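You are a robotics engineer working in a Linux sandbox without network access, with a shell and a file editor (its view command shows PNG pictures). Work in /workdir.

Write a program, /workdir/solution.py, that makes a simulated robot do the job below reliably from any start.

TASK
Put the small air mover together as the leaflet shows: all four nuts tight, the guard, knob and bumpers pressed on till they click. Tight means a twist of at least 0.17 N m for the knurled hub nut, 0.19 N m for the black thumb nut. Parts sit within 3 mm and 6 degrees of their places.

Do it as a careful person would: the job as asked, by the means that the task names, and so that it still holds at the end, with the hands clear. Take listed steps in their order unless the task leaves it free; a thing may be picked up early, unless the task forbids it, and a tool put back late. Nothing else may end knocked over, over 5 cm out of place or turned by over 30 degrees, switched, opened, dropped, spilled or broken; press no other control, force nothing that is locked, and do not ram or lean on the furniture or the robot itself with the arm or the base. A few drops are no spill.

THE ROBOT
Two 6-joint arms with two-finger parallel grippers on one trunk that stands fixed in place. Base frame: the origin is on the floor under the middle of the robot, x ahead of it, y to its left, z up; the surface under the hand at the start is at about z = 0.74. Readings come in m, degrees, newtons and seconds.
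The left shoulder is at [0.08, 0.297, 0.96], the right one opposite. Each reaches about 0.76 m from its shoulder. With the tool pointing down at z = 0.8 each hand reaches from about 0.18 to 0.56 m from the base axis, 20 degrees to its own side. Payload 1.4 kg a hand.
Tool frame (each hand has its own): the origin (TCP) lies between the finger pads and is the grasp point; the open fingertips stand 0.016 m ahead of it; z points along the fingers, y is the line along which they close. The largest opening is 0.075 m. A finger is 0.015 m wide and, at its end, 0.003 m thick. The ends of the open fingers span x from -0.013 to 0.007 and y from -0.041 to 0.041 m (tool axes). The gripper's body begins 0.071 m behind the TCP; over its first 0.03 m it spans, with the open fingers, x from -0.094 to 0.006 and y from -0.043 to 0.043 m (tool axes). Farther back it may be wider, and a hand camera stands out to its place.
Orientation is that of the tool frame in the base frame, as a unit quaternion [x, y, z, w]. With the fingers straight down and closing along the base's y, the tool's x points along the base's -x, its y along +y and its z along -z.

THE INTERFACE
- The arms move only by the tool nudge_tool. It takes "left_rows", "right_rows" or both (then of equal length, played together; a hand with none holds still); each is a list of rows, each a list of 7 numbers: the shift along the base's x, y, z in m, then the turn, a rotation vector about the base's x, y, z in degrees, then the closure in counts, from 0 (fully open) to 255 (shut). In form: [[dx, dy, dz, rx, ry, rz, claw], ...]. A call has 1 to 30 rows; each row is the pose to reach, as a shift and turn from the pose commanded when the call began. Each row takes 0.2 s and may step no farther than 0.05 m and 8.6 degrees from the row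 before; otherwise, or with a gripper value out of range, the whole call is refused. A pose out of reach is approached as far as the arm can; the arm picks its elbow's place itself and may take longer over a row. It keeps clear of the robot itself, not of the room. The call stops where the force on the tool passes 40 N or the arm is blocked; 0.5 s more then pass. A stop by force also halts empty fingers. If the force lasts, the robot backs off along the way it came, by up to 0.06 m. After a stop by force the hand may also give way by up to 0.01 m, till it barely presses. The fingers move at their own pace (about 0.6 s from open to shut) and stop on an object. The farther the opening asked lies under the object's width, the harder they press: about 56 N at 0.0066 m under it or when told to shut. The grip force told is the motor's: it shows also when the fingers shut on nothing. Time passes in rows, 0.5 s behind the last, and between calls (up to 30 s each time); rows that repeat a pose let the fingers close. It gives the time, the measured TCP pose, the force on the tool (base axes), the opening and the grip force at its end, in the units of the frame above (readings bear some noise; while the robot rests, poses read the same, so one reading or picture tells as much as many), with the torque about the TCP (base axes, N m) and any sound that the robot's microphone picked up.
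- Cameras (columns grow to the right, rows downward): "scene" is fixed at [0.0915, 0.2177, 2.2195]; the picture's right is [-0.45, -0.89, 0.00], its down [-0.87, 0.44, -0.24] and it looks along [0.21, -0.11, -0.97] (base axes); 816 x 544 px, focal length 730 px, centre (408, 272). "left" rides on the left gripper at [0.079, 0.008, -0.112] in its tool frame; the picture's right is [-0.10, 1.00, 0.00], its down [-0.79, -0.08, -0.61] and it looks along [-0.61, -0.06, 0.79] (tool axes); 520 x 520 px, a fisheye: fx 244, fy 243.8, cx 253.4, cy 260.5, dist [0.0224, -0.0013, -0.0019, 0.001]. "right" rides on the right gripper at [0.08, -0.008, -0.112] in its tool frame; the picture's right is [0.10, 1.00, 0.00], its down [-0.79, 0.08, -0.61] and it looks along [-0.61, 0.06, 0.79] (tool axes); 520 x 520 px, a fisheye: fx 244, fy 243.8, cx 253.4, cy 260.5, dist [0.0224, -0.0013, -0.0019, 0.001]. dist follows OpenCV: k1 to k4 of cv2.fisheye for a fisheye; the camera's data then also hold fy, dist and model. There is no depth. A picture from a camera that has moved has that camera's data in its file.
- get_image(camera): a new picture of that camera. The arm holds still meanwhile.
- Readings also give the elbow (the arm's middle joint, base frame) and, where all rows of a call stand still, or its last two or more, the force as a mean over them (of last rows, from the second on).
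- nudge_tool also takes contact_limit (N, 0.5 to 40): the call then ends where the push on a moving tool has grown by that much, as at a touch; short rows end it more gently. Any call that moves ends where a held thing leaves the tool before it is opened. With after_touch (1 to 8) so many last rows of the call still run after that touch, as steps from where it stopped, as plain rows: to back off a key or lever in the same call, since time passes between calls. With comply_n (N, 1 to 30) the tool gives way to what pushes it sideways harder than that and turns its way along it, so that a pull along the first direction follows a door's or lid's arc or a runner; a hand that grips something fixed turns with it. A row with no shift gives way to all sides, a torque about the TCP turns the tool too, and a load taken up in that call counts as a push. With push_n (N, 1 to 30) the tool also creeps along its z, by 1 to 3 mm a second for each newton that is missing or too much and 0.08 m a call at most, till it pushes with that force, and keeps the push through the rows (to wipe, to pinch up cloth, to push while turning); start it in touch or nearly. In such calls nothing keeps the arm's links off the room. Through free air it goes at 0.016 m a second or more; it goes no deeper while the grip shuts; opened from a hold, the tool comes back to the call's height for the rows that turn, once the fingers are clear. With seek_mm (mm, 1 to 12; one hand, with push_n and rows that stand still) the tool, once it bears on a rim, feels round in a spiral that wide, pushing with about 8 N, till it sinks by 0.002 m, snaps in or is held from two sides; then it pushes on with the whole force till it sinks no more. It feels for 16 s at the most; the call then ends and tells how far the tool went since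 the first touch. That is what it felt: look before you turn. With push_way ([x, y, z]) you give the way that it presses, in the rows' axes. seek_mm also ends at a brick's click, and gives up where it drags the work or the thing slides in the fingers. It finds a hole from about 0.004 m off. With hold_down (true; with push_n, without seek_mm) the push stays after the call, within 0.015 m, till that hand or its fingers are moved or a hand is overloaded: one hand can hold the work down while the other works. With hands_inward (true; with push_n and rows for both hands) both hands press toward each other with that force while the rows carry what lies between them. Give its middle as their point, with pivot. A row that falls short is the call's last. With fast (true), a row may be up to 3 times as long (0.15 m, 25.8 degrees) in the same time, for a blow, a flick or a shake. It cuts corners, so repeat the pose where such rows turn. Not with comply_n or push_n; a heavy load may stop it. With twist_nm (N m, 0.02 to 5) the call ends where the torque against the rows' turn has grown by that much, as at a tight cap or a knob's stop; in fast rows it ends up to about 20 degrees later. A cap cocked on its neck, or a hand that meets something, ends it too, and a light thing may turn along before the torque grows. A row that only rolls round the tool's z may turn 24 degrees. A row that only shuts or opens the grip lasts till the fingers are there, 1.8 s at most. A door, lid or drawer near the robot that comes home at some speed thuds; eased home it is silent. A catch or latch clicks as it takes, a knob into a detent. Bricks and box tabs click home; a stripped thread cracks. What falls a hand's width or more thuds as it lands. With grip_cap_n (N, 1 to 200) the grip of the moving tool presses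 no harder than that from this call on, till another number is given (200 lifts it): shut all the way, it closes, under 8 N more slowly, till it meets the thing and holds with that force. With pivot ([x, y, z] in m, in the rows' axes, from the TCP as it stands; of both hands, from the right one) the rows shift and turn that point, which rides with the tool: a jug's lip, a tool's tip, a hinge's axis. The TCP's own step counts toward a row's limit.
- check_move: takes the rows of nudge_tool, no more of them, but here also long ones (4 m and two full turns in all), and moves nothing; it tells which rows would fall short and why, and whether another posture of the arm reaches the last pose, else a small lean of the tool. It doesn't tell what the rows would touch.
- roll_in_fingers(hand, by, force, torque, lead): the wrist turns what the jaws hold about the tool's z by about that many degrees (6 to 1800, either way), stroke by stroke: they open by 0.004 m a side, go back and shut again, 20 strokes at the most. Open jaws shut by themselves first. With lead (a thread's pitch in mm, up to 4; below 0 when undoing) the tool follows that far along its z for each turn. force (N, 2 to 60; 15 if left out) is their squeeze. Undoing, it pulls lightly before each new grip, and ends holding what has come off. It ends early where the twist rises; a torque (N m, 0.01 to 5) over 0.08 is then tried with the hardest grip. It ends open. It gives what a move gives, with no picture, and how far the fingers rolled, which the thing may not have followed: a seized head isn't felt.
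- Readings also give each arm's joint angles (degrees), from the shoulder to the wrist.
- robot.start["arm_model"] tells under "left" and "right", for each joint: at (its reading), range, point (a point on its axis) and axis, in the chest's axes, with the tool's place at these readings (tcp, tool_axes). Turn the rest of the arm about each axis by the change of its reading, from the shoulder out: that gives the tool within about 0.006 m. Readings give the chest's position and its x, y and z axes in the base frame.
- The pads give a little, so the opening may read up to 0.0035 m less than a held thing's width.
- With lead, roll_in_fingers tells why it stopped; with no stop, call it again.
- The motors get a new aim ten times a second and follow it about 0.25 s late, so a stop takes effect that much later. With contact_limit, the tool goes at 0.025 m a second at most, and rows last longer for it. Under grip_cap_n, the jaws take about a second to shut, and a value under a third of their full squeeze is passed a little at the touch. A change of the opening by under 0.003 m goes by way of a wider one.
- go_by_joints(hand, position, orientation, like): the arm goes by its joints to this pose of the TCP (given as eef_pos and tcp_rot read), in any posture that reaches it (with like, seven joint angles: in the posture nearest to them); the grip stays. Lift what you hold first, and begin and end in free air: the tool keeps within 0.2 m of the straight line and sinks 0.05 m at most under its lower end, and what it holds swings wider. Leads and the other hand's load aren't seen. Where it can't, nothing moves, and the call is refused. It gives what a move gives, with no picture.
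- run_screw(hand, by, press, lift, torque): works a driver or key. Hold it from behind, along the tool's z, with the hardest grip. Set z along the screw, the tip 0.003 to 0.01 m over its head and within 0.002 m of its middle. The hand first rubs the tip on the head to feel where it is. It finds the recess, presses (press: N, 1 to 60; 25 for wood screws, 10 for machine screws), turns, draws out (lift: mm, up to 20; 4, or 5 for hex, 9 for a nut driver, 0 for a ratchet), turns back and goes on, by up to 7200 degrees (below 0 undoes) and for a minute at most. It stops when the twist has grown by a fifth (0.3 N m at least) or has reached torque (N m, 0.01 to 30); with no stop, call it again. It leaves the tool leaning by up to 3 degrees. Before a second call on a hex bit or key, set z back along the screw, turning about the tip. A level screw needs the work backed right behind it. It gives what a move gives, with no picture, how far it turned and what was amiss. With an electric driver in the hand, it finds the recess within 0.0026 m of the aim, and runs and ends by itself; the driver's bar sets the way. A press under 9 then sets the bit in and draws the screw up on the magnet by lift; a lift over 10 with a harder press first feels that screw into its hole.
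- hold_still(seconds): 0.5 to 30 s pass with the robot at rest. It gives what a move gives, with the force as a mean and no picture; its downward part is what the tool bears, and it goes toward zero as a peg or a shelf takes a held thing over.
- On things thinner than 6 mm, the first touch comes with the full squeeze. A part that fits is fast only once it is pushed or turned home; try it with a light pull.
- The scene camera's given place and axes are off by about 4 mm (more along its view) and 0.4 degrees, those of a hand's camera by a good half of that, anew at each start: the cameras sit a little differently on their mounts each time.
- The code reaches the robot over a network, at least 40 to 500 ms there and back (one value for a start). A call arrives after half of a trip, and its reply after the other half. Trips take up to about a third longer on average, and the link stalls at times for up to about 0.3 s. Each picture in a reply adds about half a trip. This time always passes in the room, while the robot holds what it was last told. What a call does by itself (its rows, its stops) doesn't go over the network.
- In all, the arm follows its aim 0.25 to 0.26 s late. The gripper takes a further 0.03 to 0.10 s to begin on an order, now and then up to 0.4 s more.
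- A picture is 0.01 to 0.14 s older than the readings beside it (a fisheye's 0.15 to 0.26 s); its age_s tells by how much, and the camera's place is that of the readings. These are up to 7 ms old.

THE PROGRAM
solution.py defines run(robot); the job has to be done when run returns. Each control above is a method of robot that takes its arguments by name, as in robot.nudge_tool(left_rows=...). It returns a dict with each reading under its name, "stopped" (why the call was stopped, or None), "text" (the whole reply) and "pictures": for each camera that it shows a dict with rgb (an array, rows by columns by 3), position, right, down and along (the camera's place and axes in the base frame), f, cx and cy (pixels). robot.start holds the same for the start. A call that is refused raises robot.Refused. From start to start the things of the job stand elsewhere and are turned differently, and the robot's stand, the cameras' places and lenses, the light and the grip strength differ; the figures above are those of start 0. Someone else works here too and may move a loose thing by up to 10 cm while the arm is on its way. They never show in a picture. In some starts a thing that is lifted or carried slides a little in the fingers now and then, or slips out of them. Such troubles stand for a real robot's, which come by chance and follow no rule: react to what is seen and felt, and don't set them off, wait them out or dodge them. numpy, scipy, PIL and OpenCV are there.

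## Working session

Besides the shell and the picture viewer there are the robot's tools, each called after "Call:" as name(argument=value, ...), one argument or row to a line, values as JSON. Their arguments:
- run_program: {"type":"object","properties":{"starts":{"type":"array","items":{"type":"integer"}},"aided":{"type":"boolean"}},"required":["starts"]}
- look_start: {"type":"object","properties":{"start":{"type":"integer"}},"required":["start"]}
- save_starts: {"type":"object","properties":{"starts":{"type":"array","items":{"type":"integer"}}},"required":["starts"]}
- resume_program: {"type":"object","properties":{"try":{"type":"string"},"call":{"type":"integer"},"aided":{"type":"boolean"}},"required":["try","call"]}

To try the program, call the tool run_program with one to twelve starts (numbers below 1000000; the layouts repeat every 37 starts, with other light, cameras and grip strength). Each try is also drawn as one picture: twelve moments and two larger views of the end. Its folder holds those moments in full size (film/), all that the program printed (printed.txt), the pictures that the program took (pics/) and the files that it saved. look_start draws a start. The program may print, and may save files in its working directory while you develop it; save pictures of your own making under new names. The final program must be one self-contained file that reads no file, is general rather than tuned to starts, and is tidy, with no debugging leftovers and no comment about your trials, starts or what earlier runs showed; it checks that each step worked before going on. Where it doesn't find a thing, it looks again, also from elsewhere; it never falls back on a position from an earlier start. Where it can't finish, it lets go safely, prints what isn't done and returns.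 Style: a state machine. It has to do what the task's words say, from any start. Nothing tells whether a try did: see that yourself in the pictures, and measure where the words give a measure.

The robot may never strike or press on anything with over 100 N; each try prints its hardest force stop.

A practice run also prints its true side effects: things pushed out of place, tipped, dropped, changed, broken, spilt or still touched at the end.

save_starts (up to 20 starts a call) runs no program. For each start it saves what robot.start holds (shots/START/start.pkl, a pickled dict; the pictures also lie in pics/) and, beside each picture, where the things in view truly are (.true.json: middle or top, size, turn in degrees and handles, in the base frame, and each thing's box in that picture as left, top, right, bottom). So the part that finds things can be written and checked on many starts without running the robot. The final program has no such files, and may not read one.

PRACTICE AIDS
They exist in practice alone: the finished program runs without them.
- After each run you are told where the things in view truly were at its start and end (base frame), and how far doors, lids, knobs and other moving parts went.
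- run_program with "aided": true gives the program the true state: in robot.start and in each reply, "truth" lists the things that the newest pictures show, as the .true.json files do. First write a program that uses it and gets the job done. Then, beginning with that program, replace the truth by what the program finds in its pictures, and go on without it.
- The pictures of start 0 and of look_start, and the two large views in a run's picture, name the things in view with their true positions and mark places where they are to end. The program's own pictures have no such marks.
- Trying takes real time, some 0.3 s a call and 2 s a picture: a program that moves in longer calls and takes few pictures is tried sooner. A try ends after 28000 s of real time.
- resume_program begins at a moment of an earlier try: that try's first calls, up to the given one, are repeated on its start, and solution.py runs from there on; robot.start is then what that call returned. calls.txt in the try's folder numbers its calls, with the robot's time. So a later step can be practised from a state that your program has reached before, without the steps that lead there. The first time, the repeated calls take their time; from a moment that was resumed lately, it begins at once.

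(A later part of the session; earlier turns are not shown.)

```bash
cd /workdir; ls; ls src dev; wc -l src/*.py; cat src/a_base.py src/b_shapes.py
```

```text
dev
pics
runs
shots
solution.py
src
src_v1
src_v2
src_v3
src_v4
start0
tmp
v
dev:
__pycache__
b1.py
b2.py
ba.pkl
ba.py
build.py
c.sh
cal.py
cal2.py
core.py
core_017.py
core_v1.py
crop.py
dbg.py
det.py
ed.py
exp.py
fr.py
full_dev.py
harness.py
k.pkl
kin0.py
kn.py
kn2.py
kn3.py
knob.pkl
lib.py
maps.py
models.py
mont.py
ortho.py
plan_test.py
plt.py
raw.py
reach.py
rp.py
s.sh
sheet.py
st.py
t1.py
t10.py
t11.py
t12.py
t13.py
t14.py
t2.py
t20.py
t21.py
t22.py
t23.py
t24.py
t25.py
t26.py
t27.py
t28.py
t29.py
t3.py
t30.py
t31.py
t4.py
t5.py
t6.py
t7.py
t8.py
t9.py
vis.py

src:
a_base.py
b_shapes.py
c_vision.py
d_arm.py
e_find.py
f_world.py
g_plan.py
h_states.py
  145 src/a_base.py
  244 src/b_shapes.py
  261 src/c_vision.py
  178 src/d_arm.py
  130 src/e_find.py
  218 src/f_world.py
  294 src/g_plan.py
  424 src/h_states.py
 1894 total
"""Assembles the small air mover with two arms and their hand cameras.

Every part has a simple solid model. The models' edges are fitted to the hand cameras' pictures, and one
Kalman filter keeps the poses of the parts together with the errors of the arms and the camera mounts.
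A state machine works through the leaflet: find a part, pick it, line it up, set it in, fasten and check it.
Lengths are in metres and angles in radians, except in the part models (mm) and where degrees are named.
"""
import collections
import contextlib
import enum
import functools
import itertools
from dataclasses import dataclass

import cv2
import numpy as np
from scipy import linalg, ndimage
from scipy.spatial.transform import Rotation

MM = 1e-3
DEG = np.pi / 180
TABLE = 0.74
UP = np.array([0.0, 0.0, 1.0])


# ---------------------------------------------------------------- poses

def turn(vector):
    return cv2.Rodrigues(np.asarray(vector, float))[0]


def turn_of(matrix):
    return Rotation.from_matrix(matrix).as_rotvec()


def about(axis, angle):
    """Rotation matrices about the x, y or z axis (0, 1, 2)."""
    c, s = np.cos(angle), np.sin(angle)
    i, j = (axis + 1) % 3, (axis + 2) % 3
    R = np.zeros(np.shape(angle) + (3, 3))
    R[..., axis, axis] = 1
    R[..., i, i], R[..., i, j], R[..., j, i], R[..., j, j] = c, -s, s, c
    return R


def frame(R, p):
    T = np.zeros(np.broadcast_shapes(np.shape(R)[:-2], np.shape(p)[:-1]) + (4, 4))
    T[..., :3, :3], T[..., :3, 3], T[..., 3, 3] = R, p, 1
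    return T


def upright(x, y, z, yaw=0.0):
    return frame(about(2, yaw), [x, y, z])


def inverse(T):
    return np.linalg.inv(T)


def shifted(T, offset):
    return frame(T[..., :3, :3], T[..., :3, 3] + offset)


def carried(T, points):
    """Points given in the frame (or frames) T, in the outer frame."""
    return points @ np.swapaxes(T[..., :3, :3], -1, -2) + T[..., None, :3, 3]


def yaw_of(T):
    return np.arctan2(T[1, 0], T[0, 0])


def wrapped(angle, period=2 * np.pi):
    return (angle + period / 2) % period - period / 2


def norm(v):
    return np.linalg.norm(v, axis=-1)


def difference(A, B):
    """The shift and turn that take pose B to pose A."""
    return np.concatenate([A[..., :3, 3] - B[..., :3, 3], turn_of(A[..., :3, :3] @ B[:3, :3].T)], -1)


def nudged(T, step):
    return frame(turn(step[..., 3:]) @ T[:3, :3], T[:3, 3] + step[..., :3])


def lever(arm):
    """Takes a small shift and turn at one point to those at a point this far from it."""
    M = np.eye(6)
    M[:3, 3:] = np.cross(arm, np.eye(3))
    return M


def both(R):
    return np.kron(np.eye(2), R)


# ---------------------------------------------------------------- the arm's joints

DOWN = np.diag([-1.0, 1.0, -1.0])
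WRIST = np.array([-0.044, 0.0, -0.1663])
UPPER_ARM, FOREARM, FOREARM_RISE, WRIST_LINK = 0.264, 0.245, 0.06, 0.074
JOINT_LOW = np.array([-140, -80, 34, -84, -80, -114]) * DEG
JOINT_HIGH = np.array([140, 112, 165, 85, 80, 114]) * DEG


def pointing(heading, tilt):
    """The tool's orientation: jaws level, fingers leaning from straight down toward the heading."""
    return about(2, heading) @ about(1, -np.asarray(tilt)) @ DOWN


def tool_at(root, q):
    """The tool's pose for the joints: swing, shoulder, elbow, wrist pitch, wrist lean and roll."""
    swing, a, elbow, wrist, lean, roll = np.moveaxis(q, -1, 0)
    b = a + elbow - np.pi / 2
    c = b + wrist - np.pi / 2
    out = 0.02 + UPPER_ARM * np.sin(a) + FOREARM * np.cos(b) + FOREARM_RISE * np.sin(b) - WRIST_LINK * np.sin(c)
    high = UPPER_ARM * np.cos(a) - FOREARM * np.sin(b) + FOREARM_RISE * np.cos(b) - WRIST_LINK * np.cos(c)
    R = about(2, swing) @ about(1, c) @ about(0, lean) @ about(2, roll) @ DOWN
    return frame(R, root + np.stack([out * np.cos(swing), out * np.sin(swing), high], -1) - R @ WRIST)


def joints_for(root, T):
    """The joints for a tool pose; out of reach, the elbow comes out straight."""
    x, y, z = np.moveaxis(T[..., :3, 3] + T[..., :3, :3] @ WRIST - root, -1, 0)
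    swing = np.arctan2(y, x)
    M = about(2, -swing) @ T[..., :3, :3] @ DOWN
    pitch = np.arctan2(M[..., 0, 2], M[..., 2, 2])
    out = np.hypot(x, y) - 0.02 + WRIST_LINK * np.sin(pitch)
    high = z + WRIST_LINK * np.cos(pitch)
    fore = np.hypot(FOREARM, FOREARM_RISE)
    bend = np.arccos(np.clip((out ** 2 + high ** 2 - UPPER_ARM ** 2 - fore ** 2) / (2 * UPPER_ARM * fore), -1, 1))
    shoulder = np.arctan2(out, high) - np.arctan2(fore * np.sin(bend), UPPER_ARM + fore * np.cos(bend))
    elbow = bend + np.arctan2(FOREARM_RISE, FOREARM)
    return np.stack([swing, shoulder, elbow, pitch + np.pi - shoulder - elbow,
                     -np.arcsin(np.clip(M[..., 1, 2], -1, 1)), np.arctan2(M[..., 1, 0], M[..., 1, 1])], -1)


def joint_room(q):
    return np.minimum(q - JOINT_LOW, JOINT_HIGH - q).min(-1)


# ---------------------------------------------------------------- solid models

# Colours relative to the table top: the top face and the side face.
PAINT = {
    'orange': ((1.5, 0.8, 0.4), (1.0, 0.45, 0.16)),
    'black': ((0.45, 0.45, 0.47), (0.22, 0.22, 0.23)),
    'finger': ((0.3, 0.3, 0.3), (0.3, 0.3, 0.3)),
    'steel': ((1.25, 1.25, 1.25), (0.75, 0.75, 0.75)),
    'white': ((1.5, 1.48, 1.38), (0.95, 0.92, 0.85)),
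    'blue': ((0.35, 0.55, 1.1), (0.12, 0.25, 0.6)),
    'grey': ((0.86, 0.88, 0.94), (0.5, 0.51, 0.55)),
    'yellow': ((1.5, 1.3, 0.45), (1.0, 0.8, 0.15)),
    'brass': ((0.8, 0.6, 0.2), (0.7, 0.5, 0.15)),
    'green': ((0.4, 0.85, 0.6), (0.25, 0.58, 0.38)),
    'wood': ((1.15, 0.85, 0.52), (0.85, 0.58, 0.32)),
    'label': ((1.6, 1.6, 1.45), (1.6, 1.6, 1.45)),
}
FAR = 9.0


@dataclass
class Tube:
    """An upright cylinder, with or without a bore, or an arc of one (mm, degrees)."""
    paint: str
    centre: tuple
    radius: float
    z: tuple
    bore: float = 0.0
    arc: tuple = (0, 360)


@dataclass
class Block:
    """A box, turned about the z axis; with other spans at its top, a wedge (mm, degrees)."""
    paint: str
    x: tuple
    y: tuple
    z: tuple
    yaw: float = 0.0
    top: tuple = None

    def corners(self):
        spans = [(self.x, self.y), self.top or (self.x, self.y)]
        points = [[(x[i], y[j], z) for i, j in ((0, 0), (1, 0), (1, 1), (0, 1))] for (x, y), z in zip(spans, self.z)]
        return np.array(points) * MM @ about(2, self.yaw * DEG).T


class Shape:
    """Tubes and blocks that rays can be cast at, with points along their edges."""

    def __init__(self, pieces, step=4 * MM):
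        tubes = [p for p in pieces if isinstance(p, Tube)]
        blocks = [p for p in pieces if isinstance(p, Block)]
        self.tubes = np.array([[*t.centre, t.radius, *t.z, t.bore] for t in tubes]).reshape(-1, 6) * MM
        self.arcs = np.array([t.arc for t in tubes]).reshape(-1, 2) * DEG
        self.colours = np.array([[*PAINT[p.paint], PAINT[p.paint][1]] for p in tubes + blocks])
        self.colours[:len(tubes), 2][self.tubes[:, 5] < 20 * MM] *= 0.4
        points, tangents, flanks, planes = [], [], [], []

        def spread(length, least):
            n = max(least, int(length / step))
            return (np.arange(n) + 0.5) / max(n, 1)

        for k, ((x, y, radius, z0, z1, bore), (a0, a1)) in enumerate(zip(self.tubes, self.arcs)):
            for r, z in itertools.product([radius, bore] if bore else [radius], (z0, z1)):
                a = a0 + (a1 - a0) * spread(r * (a1 - a0), 24 if r > 8 * MM else 12)
                points.append(np.c_[x + r * np.cos(a), y + r * np.sin(a), z + 0 * a])
                tangents.append(np.c_[-np.sin(a), np.cos(a), 0 * a])
            flanks += [(k, z0 + f * (z1 - z0), side) for f in spread(z1 - z0, 0) for side in (1, -1)]
        for block in blocks:
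            low, high = block.corners()
            low_next, high_next = np.roll(low, -1, 0), np.roll(high, -1, 0)
            for p, q in zip(np.r_[low, high, low], np.r_[low_next, high_next, high]):
                f = spread(norm(q - p), int(norm(q - p) > 2 * MM))[:, None]
                points.append(p + f * (q - p))
                tangents.append(np.tile((q - p) / norm(q - p), (len(f), 1)))
            normals = np.r_[[UP, -UP], np.cross(low_next - low, high - low)]
            planes.append(np.c_[normals, (normals * np.r_[high[:1], low[:1], low]).sum(1)])
        self.points, self.tangents = np.vstack(points), np.vstack(tangents)
        self.flanks = np.array(flanks).reshape(-1, 3)
        self.planes = np.array(planes).reshape(-1, 6, 4)
        self.low, self.high = self.points.min(0), self.points.max(0)
        self.middle = (self.low + self.high) / 2
        self.radius = norm(self.points - self.middle).max() + 2 * MM
        self.field = None

    def edges(self, eye):
        """Edge points and their tangents, with the outlines of the tubes as seen from the eye."""
        tubes = self.tubes[self.flanks[:, 0].astype(int)]
        d = eye[:2] - tubes[:, :2]
        a = np.arctan2(d[:, 1], d[:, 0]) + self.flanks[:, 2] * np.arccos(np.minimum(tubes[:, 2] / norm(d), 1))
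        outline = np.c_[tubes[:, :2] + tubes[:, 2:3] * np.c_[np.cos(a), np.sin(a)], self.flanks[:, 1]]
        return np.r_[self.points, outline], np.r_[self.tangents, np.tile(UP, (len(a), 1))]

    def cast(self, origins, rays):
        """The depth at which each ray meets the shape, and the colour there."""
        rays = np.where(np.abs(rays) < 1e-9, 1e-9, rays)
        dx, dy, dz = rays.T[..., None]
        x, y, radius, z0, z1, bore = self.tubes.T
        ox, oy, oz = origins[:, :1] - x, origins[:, 1:2] - y, origins[:, 2:]
        partial = self.arcs[:, 1] - self.arcs[:, 0] < 6.28
        a0, a1 = self.arcs[partial].T

        def hits(t, inside):
            if partial.any():
                a = np.arctan2((oy + t * dy)[:, partial], (ox + t * dx)[:, partial])
                inside[:, partial] &= (a - a0) % (2 * np.pi) < a1 - a0
            return np.where(inside & (t > 0), t, FAR)

        t = (np.where(dz < 0, z1, z0) - oz) / dz
        r2 = (ox + t * dx) ** 2 + (oy + t * dy) ** 2
        ends = hits(t, (r2 < radius ** 2) & (r2 >= bore ** 2))
        A, B, walls = dx * dx + dy * dy, ox * dx + oy * dy, []
        for r, sign in ((radius, -1), (bore, 1)):
            square = B * B - A * (ox * ox + oy * oy - r * r)
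            t = (sign * np.sqrt(np.maximum(square, 0)) - B) / A
            walls.append(hits(t, (square > 0) & (oz + t * dz > z0) & (oz + t * dz < z1)))
        normals = self.planes[..., :3].transpose(1, 2, 0)
        rate = rays @ normals + 1e-30
        t = (self.planes[..., 3].T[:, None] - origins @ normals) / rate
        entry = np.where(rate < 0, t, -FAR)
        first = entry.max(0)
        first = np.where((first > 0) & (first < np.where(rate > 0, t, FAR).min(0)), first, FAR)
        depths = np.hstack([ends, np.where(entry[0] == first, first, FAR), walls[0], first, walls[1]])
        best = depths.argmin(1)
        return depths[np.arange(len(rays)), best], self.colours[best % len(self.colours), best // len(self.colours)]

    def distance(self, points):
        """How far the points lie from the shape and from the space under it, up to 0.03 m."""
        cell, margin = 1.5 * MM, 30 * MM
        corner = self.low - [margin, margin, 0]
        if self.field is None:
            x, y, z = (np.arange(a, b + margin, cell) for a, b in zip(corner, self.high))
            origins = np.stack(np.meshgrid(x, y, [1.0], indexing='ij'), -1).reshape(-1, 3)
            heights = 1 - self.cast(origins, np.tile(-UP, (len(origins), 1)))[0].reshape(len(x), len(y))
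            self.field = (ndimage.distance_transform_edt(heights[..., None] < z) * cell - cell / 2).astype(np.float32)
        index = (points - corner) / cell
        index[:, 2] = np.maximum(index[:, 2], 0)
        near = ((index >= 0) & (index <= np.array(self.field.shape) - 1)).all(1)
        result = np.full(len(points), margin)
        result[near] = np.minimum(ndimage.map_coordinates(self.field, index[near].T, order=1), margin)
        return result

    @functools.lru_cache(None)
    def footprint(self):
        """Points on the table that cover the ground under the shape."""
        cell = np.clip(self.radius / 9, 6 * MM, 12 * MM)
        x, y = (np.linspace(a, b, 2 + int((b - a) / cell)) for a, b in zip(self.low[:2], self.high[:2]))
        points = np.stack(np.meshgrid(x, y, [0.0], indexing='ij'), -1).reshape(-1, 3)
        under = (self.distance(points) < cell / 3).reshape(len(x), len(y))
        return points[ndimage.binary_fill_holes(under).ravel()]


def polar(radius, degrees):
    return radius * np.cos(degrees * DEG), radius * np.sin(degrees * DEG)


# The shells' frames: the origin under the middle of the round wall, x toward the snout.
O = (0, 0)
PINS = [polar(42, a) for a in (90, 210, 330)]
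POSTS = [polar(102, a) for a in (-5, 130, 250)]
PEGS = [polar(73, a) for a in (70, 190, 310)]
KNOB_SHAFT, SOCKET, SLOT = (70, -116), (22, -116), (126.1, 54)


def shell_walls(height):
    return [Tube('orange', O, 90, (0, height), 86, (90, 374)),
            Block('orange', (0, 134.8), (86, 90), (0, height)),
            Block('orange', (83.2, 134.8), (18, 22), (0, height))]


SHAPES = {
    'lower': Shape(
        shell_walls(42.2)
        + [Tube('orange', O, 89, (0, 5)), Block('orange', (0, 134.8), (19, 89), (0, 5)),
           Block('orange', (9.5, 79.7), (-95.7, -40), (0, 5))]
        + [Block('orange', x, y, (0, 42.2)) for x in ((119, 123.2), (129, 133)) for y in ((21, 27.7), (80.3, 87))]
        + [Tube('orange', c, 3, (5, 29)) for c in PINS] + [Tube('steel', c, 3, (29, 31.2)) for c in PINS]
        + [Tube('orange', c, 7.7, (0, 86.2)) for c in POSTS] + [Tube('steel', c, 2.5, (86.2, 103.6)) for c in POSTS]
        + [Block('black', (2.7, 89.5), (-137.2, -94.7), (0, 14.2)),
           Block('black', (48.5, 91.6), (-137.4, -94.6), (14.2, 32)),
           Tube('black', KNOB_SHAFT, 2.5, (32, 43)), Tube('steel', KNOB_SHAFT, 2.5, (43, 44)),
           Tube('black', SOCKET, 17.8, (14.2, 32), 13.3)]),
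    'upper': Shape(
        shell_walls(46.8)
        + [Tube('orange', O, 89, (43.8, 46.8), 50.7), Tube('orange', O, 55, (43.8, 60.7), 49.7),
           Block('orange', (55, 134.8), (19, 89), (43.8, 46.8)), Block('orange', (0, 56), (60, 89), (43.8, 46.8)),
           Block('label', (66.6, 129), (43.2, 69.8), (46.8, 47))]
        + [Tube('orange', c, 12.8, (43.7, 46.8), 3.5) for c in POSTS]
        + [Tube('orange', c, 3.7, (46.8, 55.3)) for c in PEGS]),
    'motor': Shape(
        [Tube('steel', O, 24.6, (0, 22.3)), Tube('steel', O, 7.6, (22.3, 27)), Tube('steel', O, 3.7, (27, 62.7))]
        + [Tube('steel', c, 9.3, (0, 2), 4) for c in PINS]
        + [Block('steel', (20, 37), (-6.9, 6.9), (0, 2), a) for a in (90, 210, 330)]),
    'impeller': Shape([Tube('white', O, 66.4, (0, 27.8), 55.3), Tube('white', O, 65.4, (0, 3.2), 3.8),
                       Tube('white', O, 12.9, (3.2, 22.7), 3.8)]),
    'guard': Shape([Tube('black', O, 54.7, (0, 9.7)), Tube('black', O, 12.2, (9.7, 27))]),
    'mount': Shape([Tube('blue', O, 9.95, (0.2, 13.2), 4.2)]),
    'nut': Shape([Tube('black', O, 12.55, (4, 14.6), 3.1), Tube('black', O, 7.5, (0, 4), 3.1)]),
    'hub nut': Shape([Tube('brass', O, 11.75, (4.6, 13.5), 4.1), Tube('brass', O, 7, (0, 4.6), 4.1)]),
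    'bumper': Shape([Tube('grey', O, 9.95, (0.2, 17))]),
    'knob': Shape([Tube('yellow', O, 13.4, (0.2, 17.4))]),
    'capacitor': Shape([Tube('green', O, 12.8, (0, 45.7)), Tube('steel', O, 10.2, (45.7, 45.8))]),
    'grille': Shape([Block('black', (-2.2, 2.2), (-28.8, 28.8), (0, 78)),
                     Block('black', (-2.2, 2.2), (-31.2, 31.2), (0, 36.2))]),
    'stand': Shape([Block('wood', (-17.8, 17.8), (-21.9, 21.9), (0, 5)),
                    Block('wood', (-11.5, -3), (-21.9, 21.9), (5, 21)),
                    Block('wood', (3, 11.5), (-21.9, 21.9), (5, 21))]),
}
CASING = Shape([Tube('orange', O, 91, (0, 91)), Tube('orange', O, 55, (91, 105)), Block('orange', (0, 135), (18, 90), (0, 91)),
                Block('black', (2, 92), (-138, -60), (0, 62))] + [Tube('orange', c, 13, (0, 106)) for c in POSTS])

# A finger's sections in the tool's frame: z, the x of its back edge, its thickness.
FINGER = [(-68, -95, 24.4), (-53, -90, 24.2), (-11.5, -29, 7.0), (16, -7, 2.9)]


def gripper_shape(gap):
    """The fingers at this opening and the body behind them."""
    pieces = [Block('finger', (-94, 9), (-60, 60), (-100, -68))]
    for side, ((z0, x0, t0), (z1, x1, t1)) in itertools.product((1, -1), zip(FINGER, FINGER[1:])):
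        y0, y1 = (sorted([side * gap / MM / 2, side * (gap / MM / 2 + t)]) for t in (t0, t1))
        pieces.append(Block('finger', (x0, 7), y0, (z0, z1), top=((x1, 7), y1)))
    shape = Shape(pieces)
    x, y, z = shape.points.T
    slanted = (x > 6.9 * MM) & (np.abs(y) > gap / 2 + 2 * MM) & (z > -62 * MM) & (np.abs(shape.tangents[:, 2]) > 0.5)
    shape.points, shape.tangents = shape.points[slanted], shape.tangents[slanted]
    return shape


def gripper_points(gap):
    """Points on the outside of the hand, in the tool's frame."""
    z, back, thickness = np.array(FINGER).T
    points = []
    for level in (16, 12, 8, 3, -3, -10, -17, -25, -34, -43, -53, -66):
        x0, t = np.interp(level, z, back), np.interp(level, z, thickness)
        for x in np.linspace(7, x0, 3 + int((7 - x0) / 15)):
            points += [(x, side * (gap / MM / 2 + y), level) for side in (1, -1) for y in (0, t)]
    points += itertools.product(np.linspace(-94, 9, 6), np.linspace(-60, 60, 7), [-70])
    points += itertools.product((74, 96), (-19, 0, 19), (-108, -130))
    points += itertools.product((20, 40, 58), [0], [-114])
    points += itertools.product((-80, -110, -140), (-32, 0, 32), (-130, -190))
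    return np.array(points) * MM
```

```bash
cd /workdir; cat src/g_plan.py
```

```text
# ---------------------------------------------------------------- seats and holds

# The leaflet's steps: the part, what it goes on, where, the heights (mm) at which it rests and at which it
# first meets its seat, and how it is fastened.
LEAFLET = [
    ('mount', 'lower', PINS, 7, 31.2, None),
    ('motor', 'lower', [O], 21, 31.2, None),
    ('impeller', 'motor', [O], 28, 62.7, None),
    ('hub nut', 'motor', [O], 58, 62.7, 'screw'),
    ('knob', 'lower', [KNOB_SHAFT], 34, 44, 'press'),
    ('capacitor', 'lower', [SOCKET], 16, 32, None),
    ('grille', 'lower', [SLOT], 7, 43, None),
    ('upper', 'lower', [O], 44, 60, None),
    ('nut', 'lower', POSTS, 98, 103.6, 'screw'),
    ('bumper', 'upper', PEGS, 47, 55.3, 'press'),
    ('guard', 'upper', [O], 55, 61, 'press'),
]
# How far each nut runs down its thread, and the thread's pitch.
THREADS = {'hub nut': (7 * MM, 1.05 * MM), 'nut': (6 * MM, 1.0 * MM)}
LIFT, HOVER = 0.025, 0.006


@dataclass(eq=False)
class Seat:
    """A place for a part on another part or, without a base, on the table."""
    kind: str
    base: Body
    local: np.ndarray
    depth: float = 0.0
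    fastening: str = None
    part: Body = None
    attempts: int = 0
    turned: float = 0.0
    done: bool = False

    @property
    def pose(self):
        return self.local if self.base is None else self.base.pose @ self.local

    def miss(self, part):
        """How far the part is from this seat, where the two meet: the upper shell at its ears, all else at its foot."""
        mouth = np.array([[0, 0, 44 * MM * (self.kind == 'upper')]])
        return (carried(part.pose, mouth) - carried(self.pose, mouth))[0]

    def skew(self, part):
        """How far the part leans, and how far it is turned, against this seat."""
        yaw = wrapped(yaw_of(part.pose) - yaw_of(self.pose), PERIOD[self.kind]) if self.kind in PERIOD else 0.0
        return norm(part.pose[:3, 2] - self.pose[:3, 2]), yaw


@dataclass
class Grip:
    """How a part is held (mm, degrees): how low the fingertips go, how wide it is there, how much wider the jaws
    open, how far from its axis they sit, the lines they may close along, and the tool's best tilt."""
    tip: float
    width: float
    slack: float = 14
    radius: float = 0
    lines: range = range(0, 360, 10)
    tilt: float = 0

    @property
    def opening(self):
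        return (self.width + self.slack) * MM


GRIPS = {
    'mount': Grip(3, 20), 'nut': Grip(4, 25), 'hub nut': Grip(3, 24), 'bumper': Grip(4, 20), 'knob': Grip(4, 28),
    'capacitor': Grip(27, 26), 'motor': Grip(36, 7.5), 'impeller': Grip(8, 25.5), 'guard': Grip(14, 24),
    'grille': Grip(56, 4.5, 16, lines=range(0, 360, 180)),
    'upper': Grip(33, 43, 18, 68.5, range(100, 350, 10), 20),
    'lower': Grip(20, 4, 18, 88, range(100, 350, 10), 20),
}
PAD = np.array([0, 0, 9 * MM])
TILTS = np.array([0, 10, 20, 30, 38, 45, 52, 59]) * DEG
LINES = np.arange(0, 360, 10)


def hold_pose(grip, tilt, side, line):
    """The tool's pose in the part's frame, with the jaws closing along this line (degrees)."""
    tilt, side, line = np.broadcast_arrays(tilt, side, line)
    R = pointing((line + side) * DEG, tilt)
    spot = np.stack([*polar(grip.radius, line), grip.tip + 7 * (np.cos(tilt) + np.sin(tilt))], -1) * MM
    return frame(R, spot - R @ PAD)


def crowding(room):
    return np.where(room > 1.5 * MM, 12 * np.exp(-np.abs(room) / (3 * MM)), np.inf)


@functools.lru_cache(None)
def holds(kind):
    """All holds on a part, by tilt, side and line, and how awkward each is in itself."""
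    grip = GRIPS[kind]
    tilt, side, line = np.meshgrid(TILTS, [90, -90] if grip.radius else [90], LINES, indexing='ij')
    poses = hold_pose(grip, tilt, side, line)
    room = SHAPES[kind].distance(carried(poses, gripper_points(grip.opening)).reshape(-1, 3))
    cost = (tilt / DEG - grip.tilt) ** 2 / (20 if grip.tilt else 30) ** 2 + crowding(room.reshape(*tilt.shape, -1).min(-1) + MM)
    return poses, np.where(np.isin(line, grip.lines), cost - cost.min(), np.inf)


def strain(arm, tools, rise):
    """How awkward these tool poses, and those so much above them, are for the arm's joints."""
    q = arm.joints(tools)
    room = np.minimum(joint_room(q), joint_room(arm.joints(shifted(tools, rise * UP))))
    cost = (q[..., 5] / (110 * DEG)) ** 2 + (42 * DEG / q[..., 2]) ** 4 + 2 * np.exp(-np.abs(room) / (5 * DEG))
    return np.where(room > 0, cost, np.inf)


def tool_costs(world, arm, part, tools, rise):
    """How awkward these tool poses are, for the joints and for the room that the hand has."""
    cost = strain(arm, tools, rise)
    usable = np.isfinite(cost)
    if usable.any():
        cost[usable] += crowding(world.clearance(tools[usable], gripper_points(GRIPS[part.kind].opening), [part]))
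    return cost


def hold_costs(world, part, poses, rise, roughly=False):
    """The costs of all holds, by arm, tilt, side and line, for the part standing in these poses."""
    tools, own = holds(part.kind)
    usable = np.isfinite(own)
    tools = poses[..., None, :, :] @ tools[usable]
    table = np.full(poses.shape[:-2] + (2,) + own.shape, np.inf)
    table[..., usable] = own[usable] / 2 + np.stack(
        [strain(arm, tools, rise) if roughly else tool_costs(world, arm, part, tools, rise) for arm in world.arms], -2)
    return table


def alike(table, kind):
    """For each hold, the cost of the best one that the part's symmetry makes equal to it."""
    steps = round(PERIOD.get(kind, 10 * DEG) / (10 * DEG))
    return np.tile(table.reshape(*table.shape[:-1], -1, steps).min(-2), len(LINES) // steps)


def least(table):
    return table.min((-1, -2, -3, -4))


# ---------------------------------------------------------------- planning

RELAY_COST = 3.0


@dataclass
class Leg:
    """One hand takes one part, by this hold, to this seat."""
    arm: Arm
    part: Body
    hold: np.ndarray
    seat: Seat
    cost: float

    @property
    def grip(self):
        return GRIPS[self.part.kind]

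    @property
    def overlap(self):
        """How far the fingertips go down beside the part."""
        return min(self.part.shape.high[2] - self.grip.tip * MM, 0.03)


def best_leg(world, part, table, seat):
    index = np.unravel_index(table.argmin(), table.shape)
    return Leg(world.arms[index[0]], part, holds(part.kind)[0][index[1:]], seat, table[index])


def free_poses(world, part, taken=()):
    """Poses in which the part could stand on the table, clear of all else and of these poses of the lower shell."""
    x, y = (np.arange(a, b, 0.035) for a, b in zip(*world.bounds))
    yaws = np.arange(0, PERIOD.get(part.kind, 30 * DEG) - DEG, 30 * DEG)
    poses = np.array([upright(a, b, TABLE, yaw) for a, b, yaw in itertools.product(x, y, yaws)])
    poses = poses[np.min([norm(poses[:, :2, 3] - arm.root[:2]) for arm in world.arms], 0) < 0.6]
    points = carried(poses, part.shape.footprint())
    inside = (points[..., :2] > world.bounds[0] - 5 * MM) & (points[..., :2] < world.bounds[1] + 5 * MM)
    poses, points = poses[inside.all((1, 2))], points[inside.all((1, 2))]
    others = [b for b in world.things if b is not part] + [Body('lower', CASING, None, T) for T in taken]
    room = np.min([b.distance(points).min(1) for b in others], 0)
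    return poses[room > (0.012 if part.shape.radius > 0.05 else 0.028)]


def plan_stop(world, part, take, put=None, taken=()):
    """The best leg to a free place on the table from which the part can be taken on; its cost is that of both legs."""
    def totals(there):
        onward = least(there if put is None else there + put)
        return take + alike(there, part.kind) + onward[..., None, None, None, None] + RELAY_COST

    poses = free_poses(world, part, taken)
    poses = poses[::1 + len(poses) // 200]
    if not len(poses) or not np.isfinite(least(take)):
        return Leg(None, part, None, None, np.inf)
    way = 2 * norm(poses[:, :3, 3] - part.place)
    order = np.argsort(least(totals(hold_costs(world, part, poses, LIFT, True))) + way)
    legs = [best_leg(world, part, totals(hold_costs(world, part, poses[k], LIFT)) + way[k], Seat(part.kind, None, poses[k]))
            for k in order[:8]]
    return min(legs, key=lambda leg: leg.cost)


def plan_leg(world, part, seat):
    """The next leg of the part's way to its seat: straight there, or to a stop where it is gripped anew."""
    take = hold_costs(world, part, part.pose, LIFT)
    grazing = (TILTS[:, None, None] / (26 * DEG)) ** 4
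    put = alike(hold_costs(world, part, seat.pose, seat.depth + LIFT), part.kind) + grazing
    leg = best_leg(world, part, take + put, seat)
    if leg.cost > (least(take) + least(put) + RELAY_COST + 0.5) and part.kind != 'grille':
        leg = min(leg, plan_stop(world, part, take, put), key=lambda leg: leg.cost)
    return leg


def way_between(start, end):
    step = difference(end, start)
    return np.array([nudged(start, share * step) for share in np.linspace(0, 1, 7)])


def in_the_way(world, shell, poses):
    """The things that the shell would meet in these poses, or would stand too close to in the last."""
    points = carried(poses, shell.shape.footprint())
    wanted = np.r_[np.full(len(poses) - 1, 0.008), 0.02]
    rooms = {b: b.distance(points).min(1) for b in world.things if b.parent is None and b is not shell}
    return [b for b, room in rooms.items() if (room < np.minimum(wanted, room[0] - MM)).any()]


def shut_off(world, shell, pose):
    """The small parts that no hand could get at once the shell stood, closed, in this pose."""
    before = shell.local, shell.shape
    shell.local, shell.shape = pose, CASING
    small = [b for b in world.things if b.parent is None and b.seen and b.shape.radius < 0.032 and b.kind in GRIPS]
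    found = [b for b in small if 0 < b.place[0] - shell.place[0] and norm(b.place - shell.place) < 0.32
             and least(hold_costs(world, b, b.pose, LIFT)) > 8]
    shell.local, shell.shape = before
    return found


def plan_shell(world, seats):
    """The pose of the lower shell in which these seats are easiest to reach, counting the work of getting it there."""
    shell, grille = world.first('lower'), world.first('grille')
    x, y, _ = shell.place
    moves = itertools.product(np.arange(0, -0.22, -0.02), np.arange(-0.1, 0.11, 0.025), np.arange(-120, 121, 15) * DEG)
    poses = np.array([upright(x + dx, y + dy, TABLE, yaw_of(shell.pose) + yaw) for dx, dy, yaw in moves])
    front = carried(poses, shell.shape.footprint())[..., 0].min(1)
    poses = np.r_[[shell.pose], poses[front > world.bounds[0, 0] - 0.01]]
    steps = difference(poses, shell.pose)
    cost = (norm(steps) > 1e-6) * (2.5 + 4 * norm(steps[:, :3]) + norm(steps[:, 3:]) / (60 * DEG))
    for seat in seats:
        spot = (poses @ seat.local)[:, :2, 3]
        side = np.sign(sum(b.place[1] for b in world.things if b.kind == seat.kind and b.root.seen))
        far = np.array([(np.maximum(norm(spot - arm.root[:2]) - 0.42, 0) / 0.13) ** 3 for arm in world.arms])
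        cost += (far + [[RELAY_COST / 2 * (arm.side != side)] for arm in world.arms]).min(0)
        cost += 2 * far.min(0) * (seat.fastening == 'screw')
        cost += (np.maximum((0.39 if seat.kind == 'grille' else 0.3) - spot[:, 0], 0) / 0.03) ** 2
        if seat.kind == 'grille' and grille.root.seen:
            put = alike(hold_costs(world, grille, poses @ seat.local, seat.depth + LIFT, True), 'grille')
            cost += np.minimum(least(hold_costs(world, grille, grille.pose, LIFT) + put), 30)
    best = np.inf, shell.pose
    for k in np.argsort(cost):
        if cost[k] > best[0]:
            break
        blockers = in_the_way(world, shell, way_between(shell.pose, poses[k]))
        total = cost[k] + sum(np.inf if b.kind == 'stand' else 0.7 + 25 * b.shape.radius for b in blockers)
        if total < best[0]:
            stuck = [least(hold_costs(world, b, b.pose, LIFT)) > 12 for b in shut_off(world, shell, poses[k])]
            best = min(best, (total + len(stuck) + 10 * sum(stuck), poses[k]), key=lambda t: t[0])
    return best[1]


def plan_drag(world, goal):
    """A hold on the lower shell's wall by which one hand can draw it to the goal, or a good part of the way."""
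    shell = world.first('lower')
    way = way_between(shell.pose, goal)
    pull = (goal[:3, 3] - shell.place) @ shell.pose[:3, :3]
    trailing = norm(pull) - np.stack(polar(1, LINES), -1) @ pull[:2]
    tables = hold_costs(world, shell, way, LIFT)
    legs = [best_leg(world, shell, tables[:n + 1].max(0) + tables[0] + 10 * trailing + 1.5 * (6 - n), Seat('lower', None, way[n]))
            for n in (6, 4, 2)]
    return min(legs, key=lambda leg: leg.cost)


def plan_strokes(world, nut, pose):
    """The arm, the tilt, and the first and last line (degrees) of the longest good stroke on a nut in this pose."""
    table = hold_costs(world, nut, pose, 0.012)[:, :, 0]
    own = holds(nut.kind)[1][:, 0] / 2
    worst, options = table - own, []
    for steps in range(1, 21):
        worst = np.maximum(worst, np.roll(table - own, steps, -1))
        cost = 40 / steps + worst + 2 * own
        arm, tilt, line = np.unravel_index(cost.argmin(), cost.shape)
        options.append((cost.min(), world.arms[arm], TILTS[tilt], LINES[line], LINES[line] - 10 * steps))
    cost, *stroke = min(options, key=lambda option: option[0])
    if not np.isfinite(cost):
        raise Trouble(f'no hand has room to turn the {nut.kind}')
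    return stroke
```

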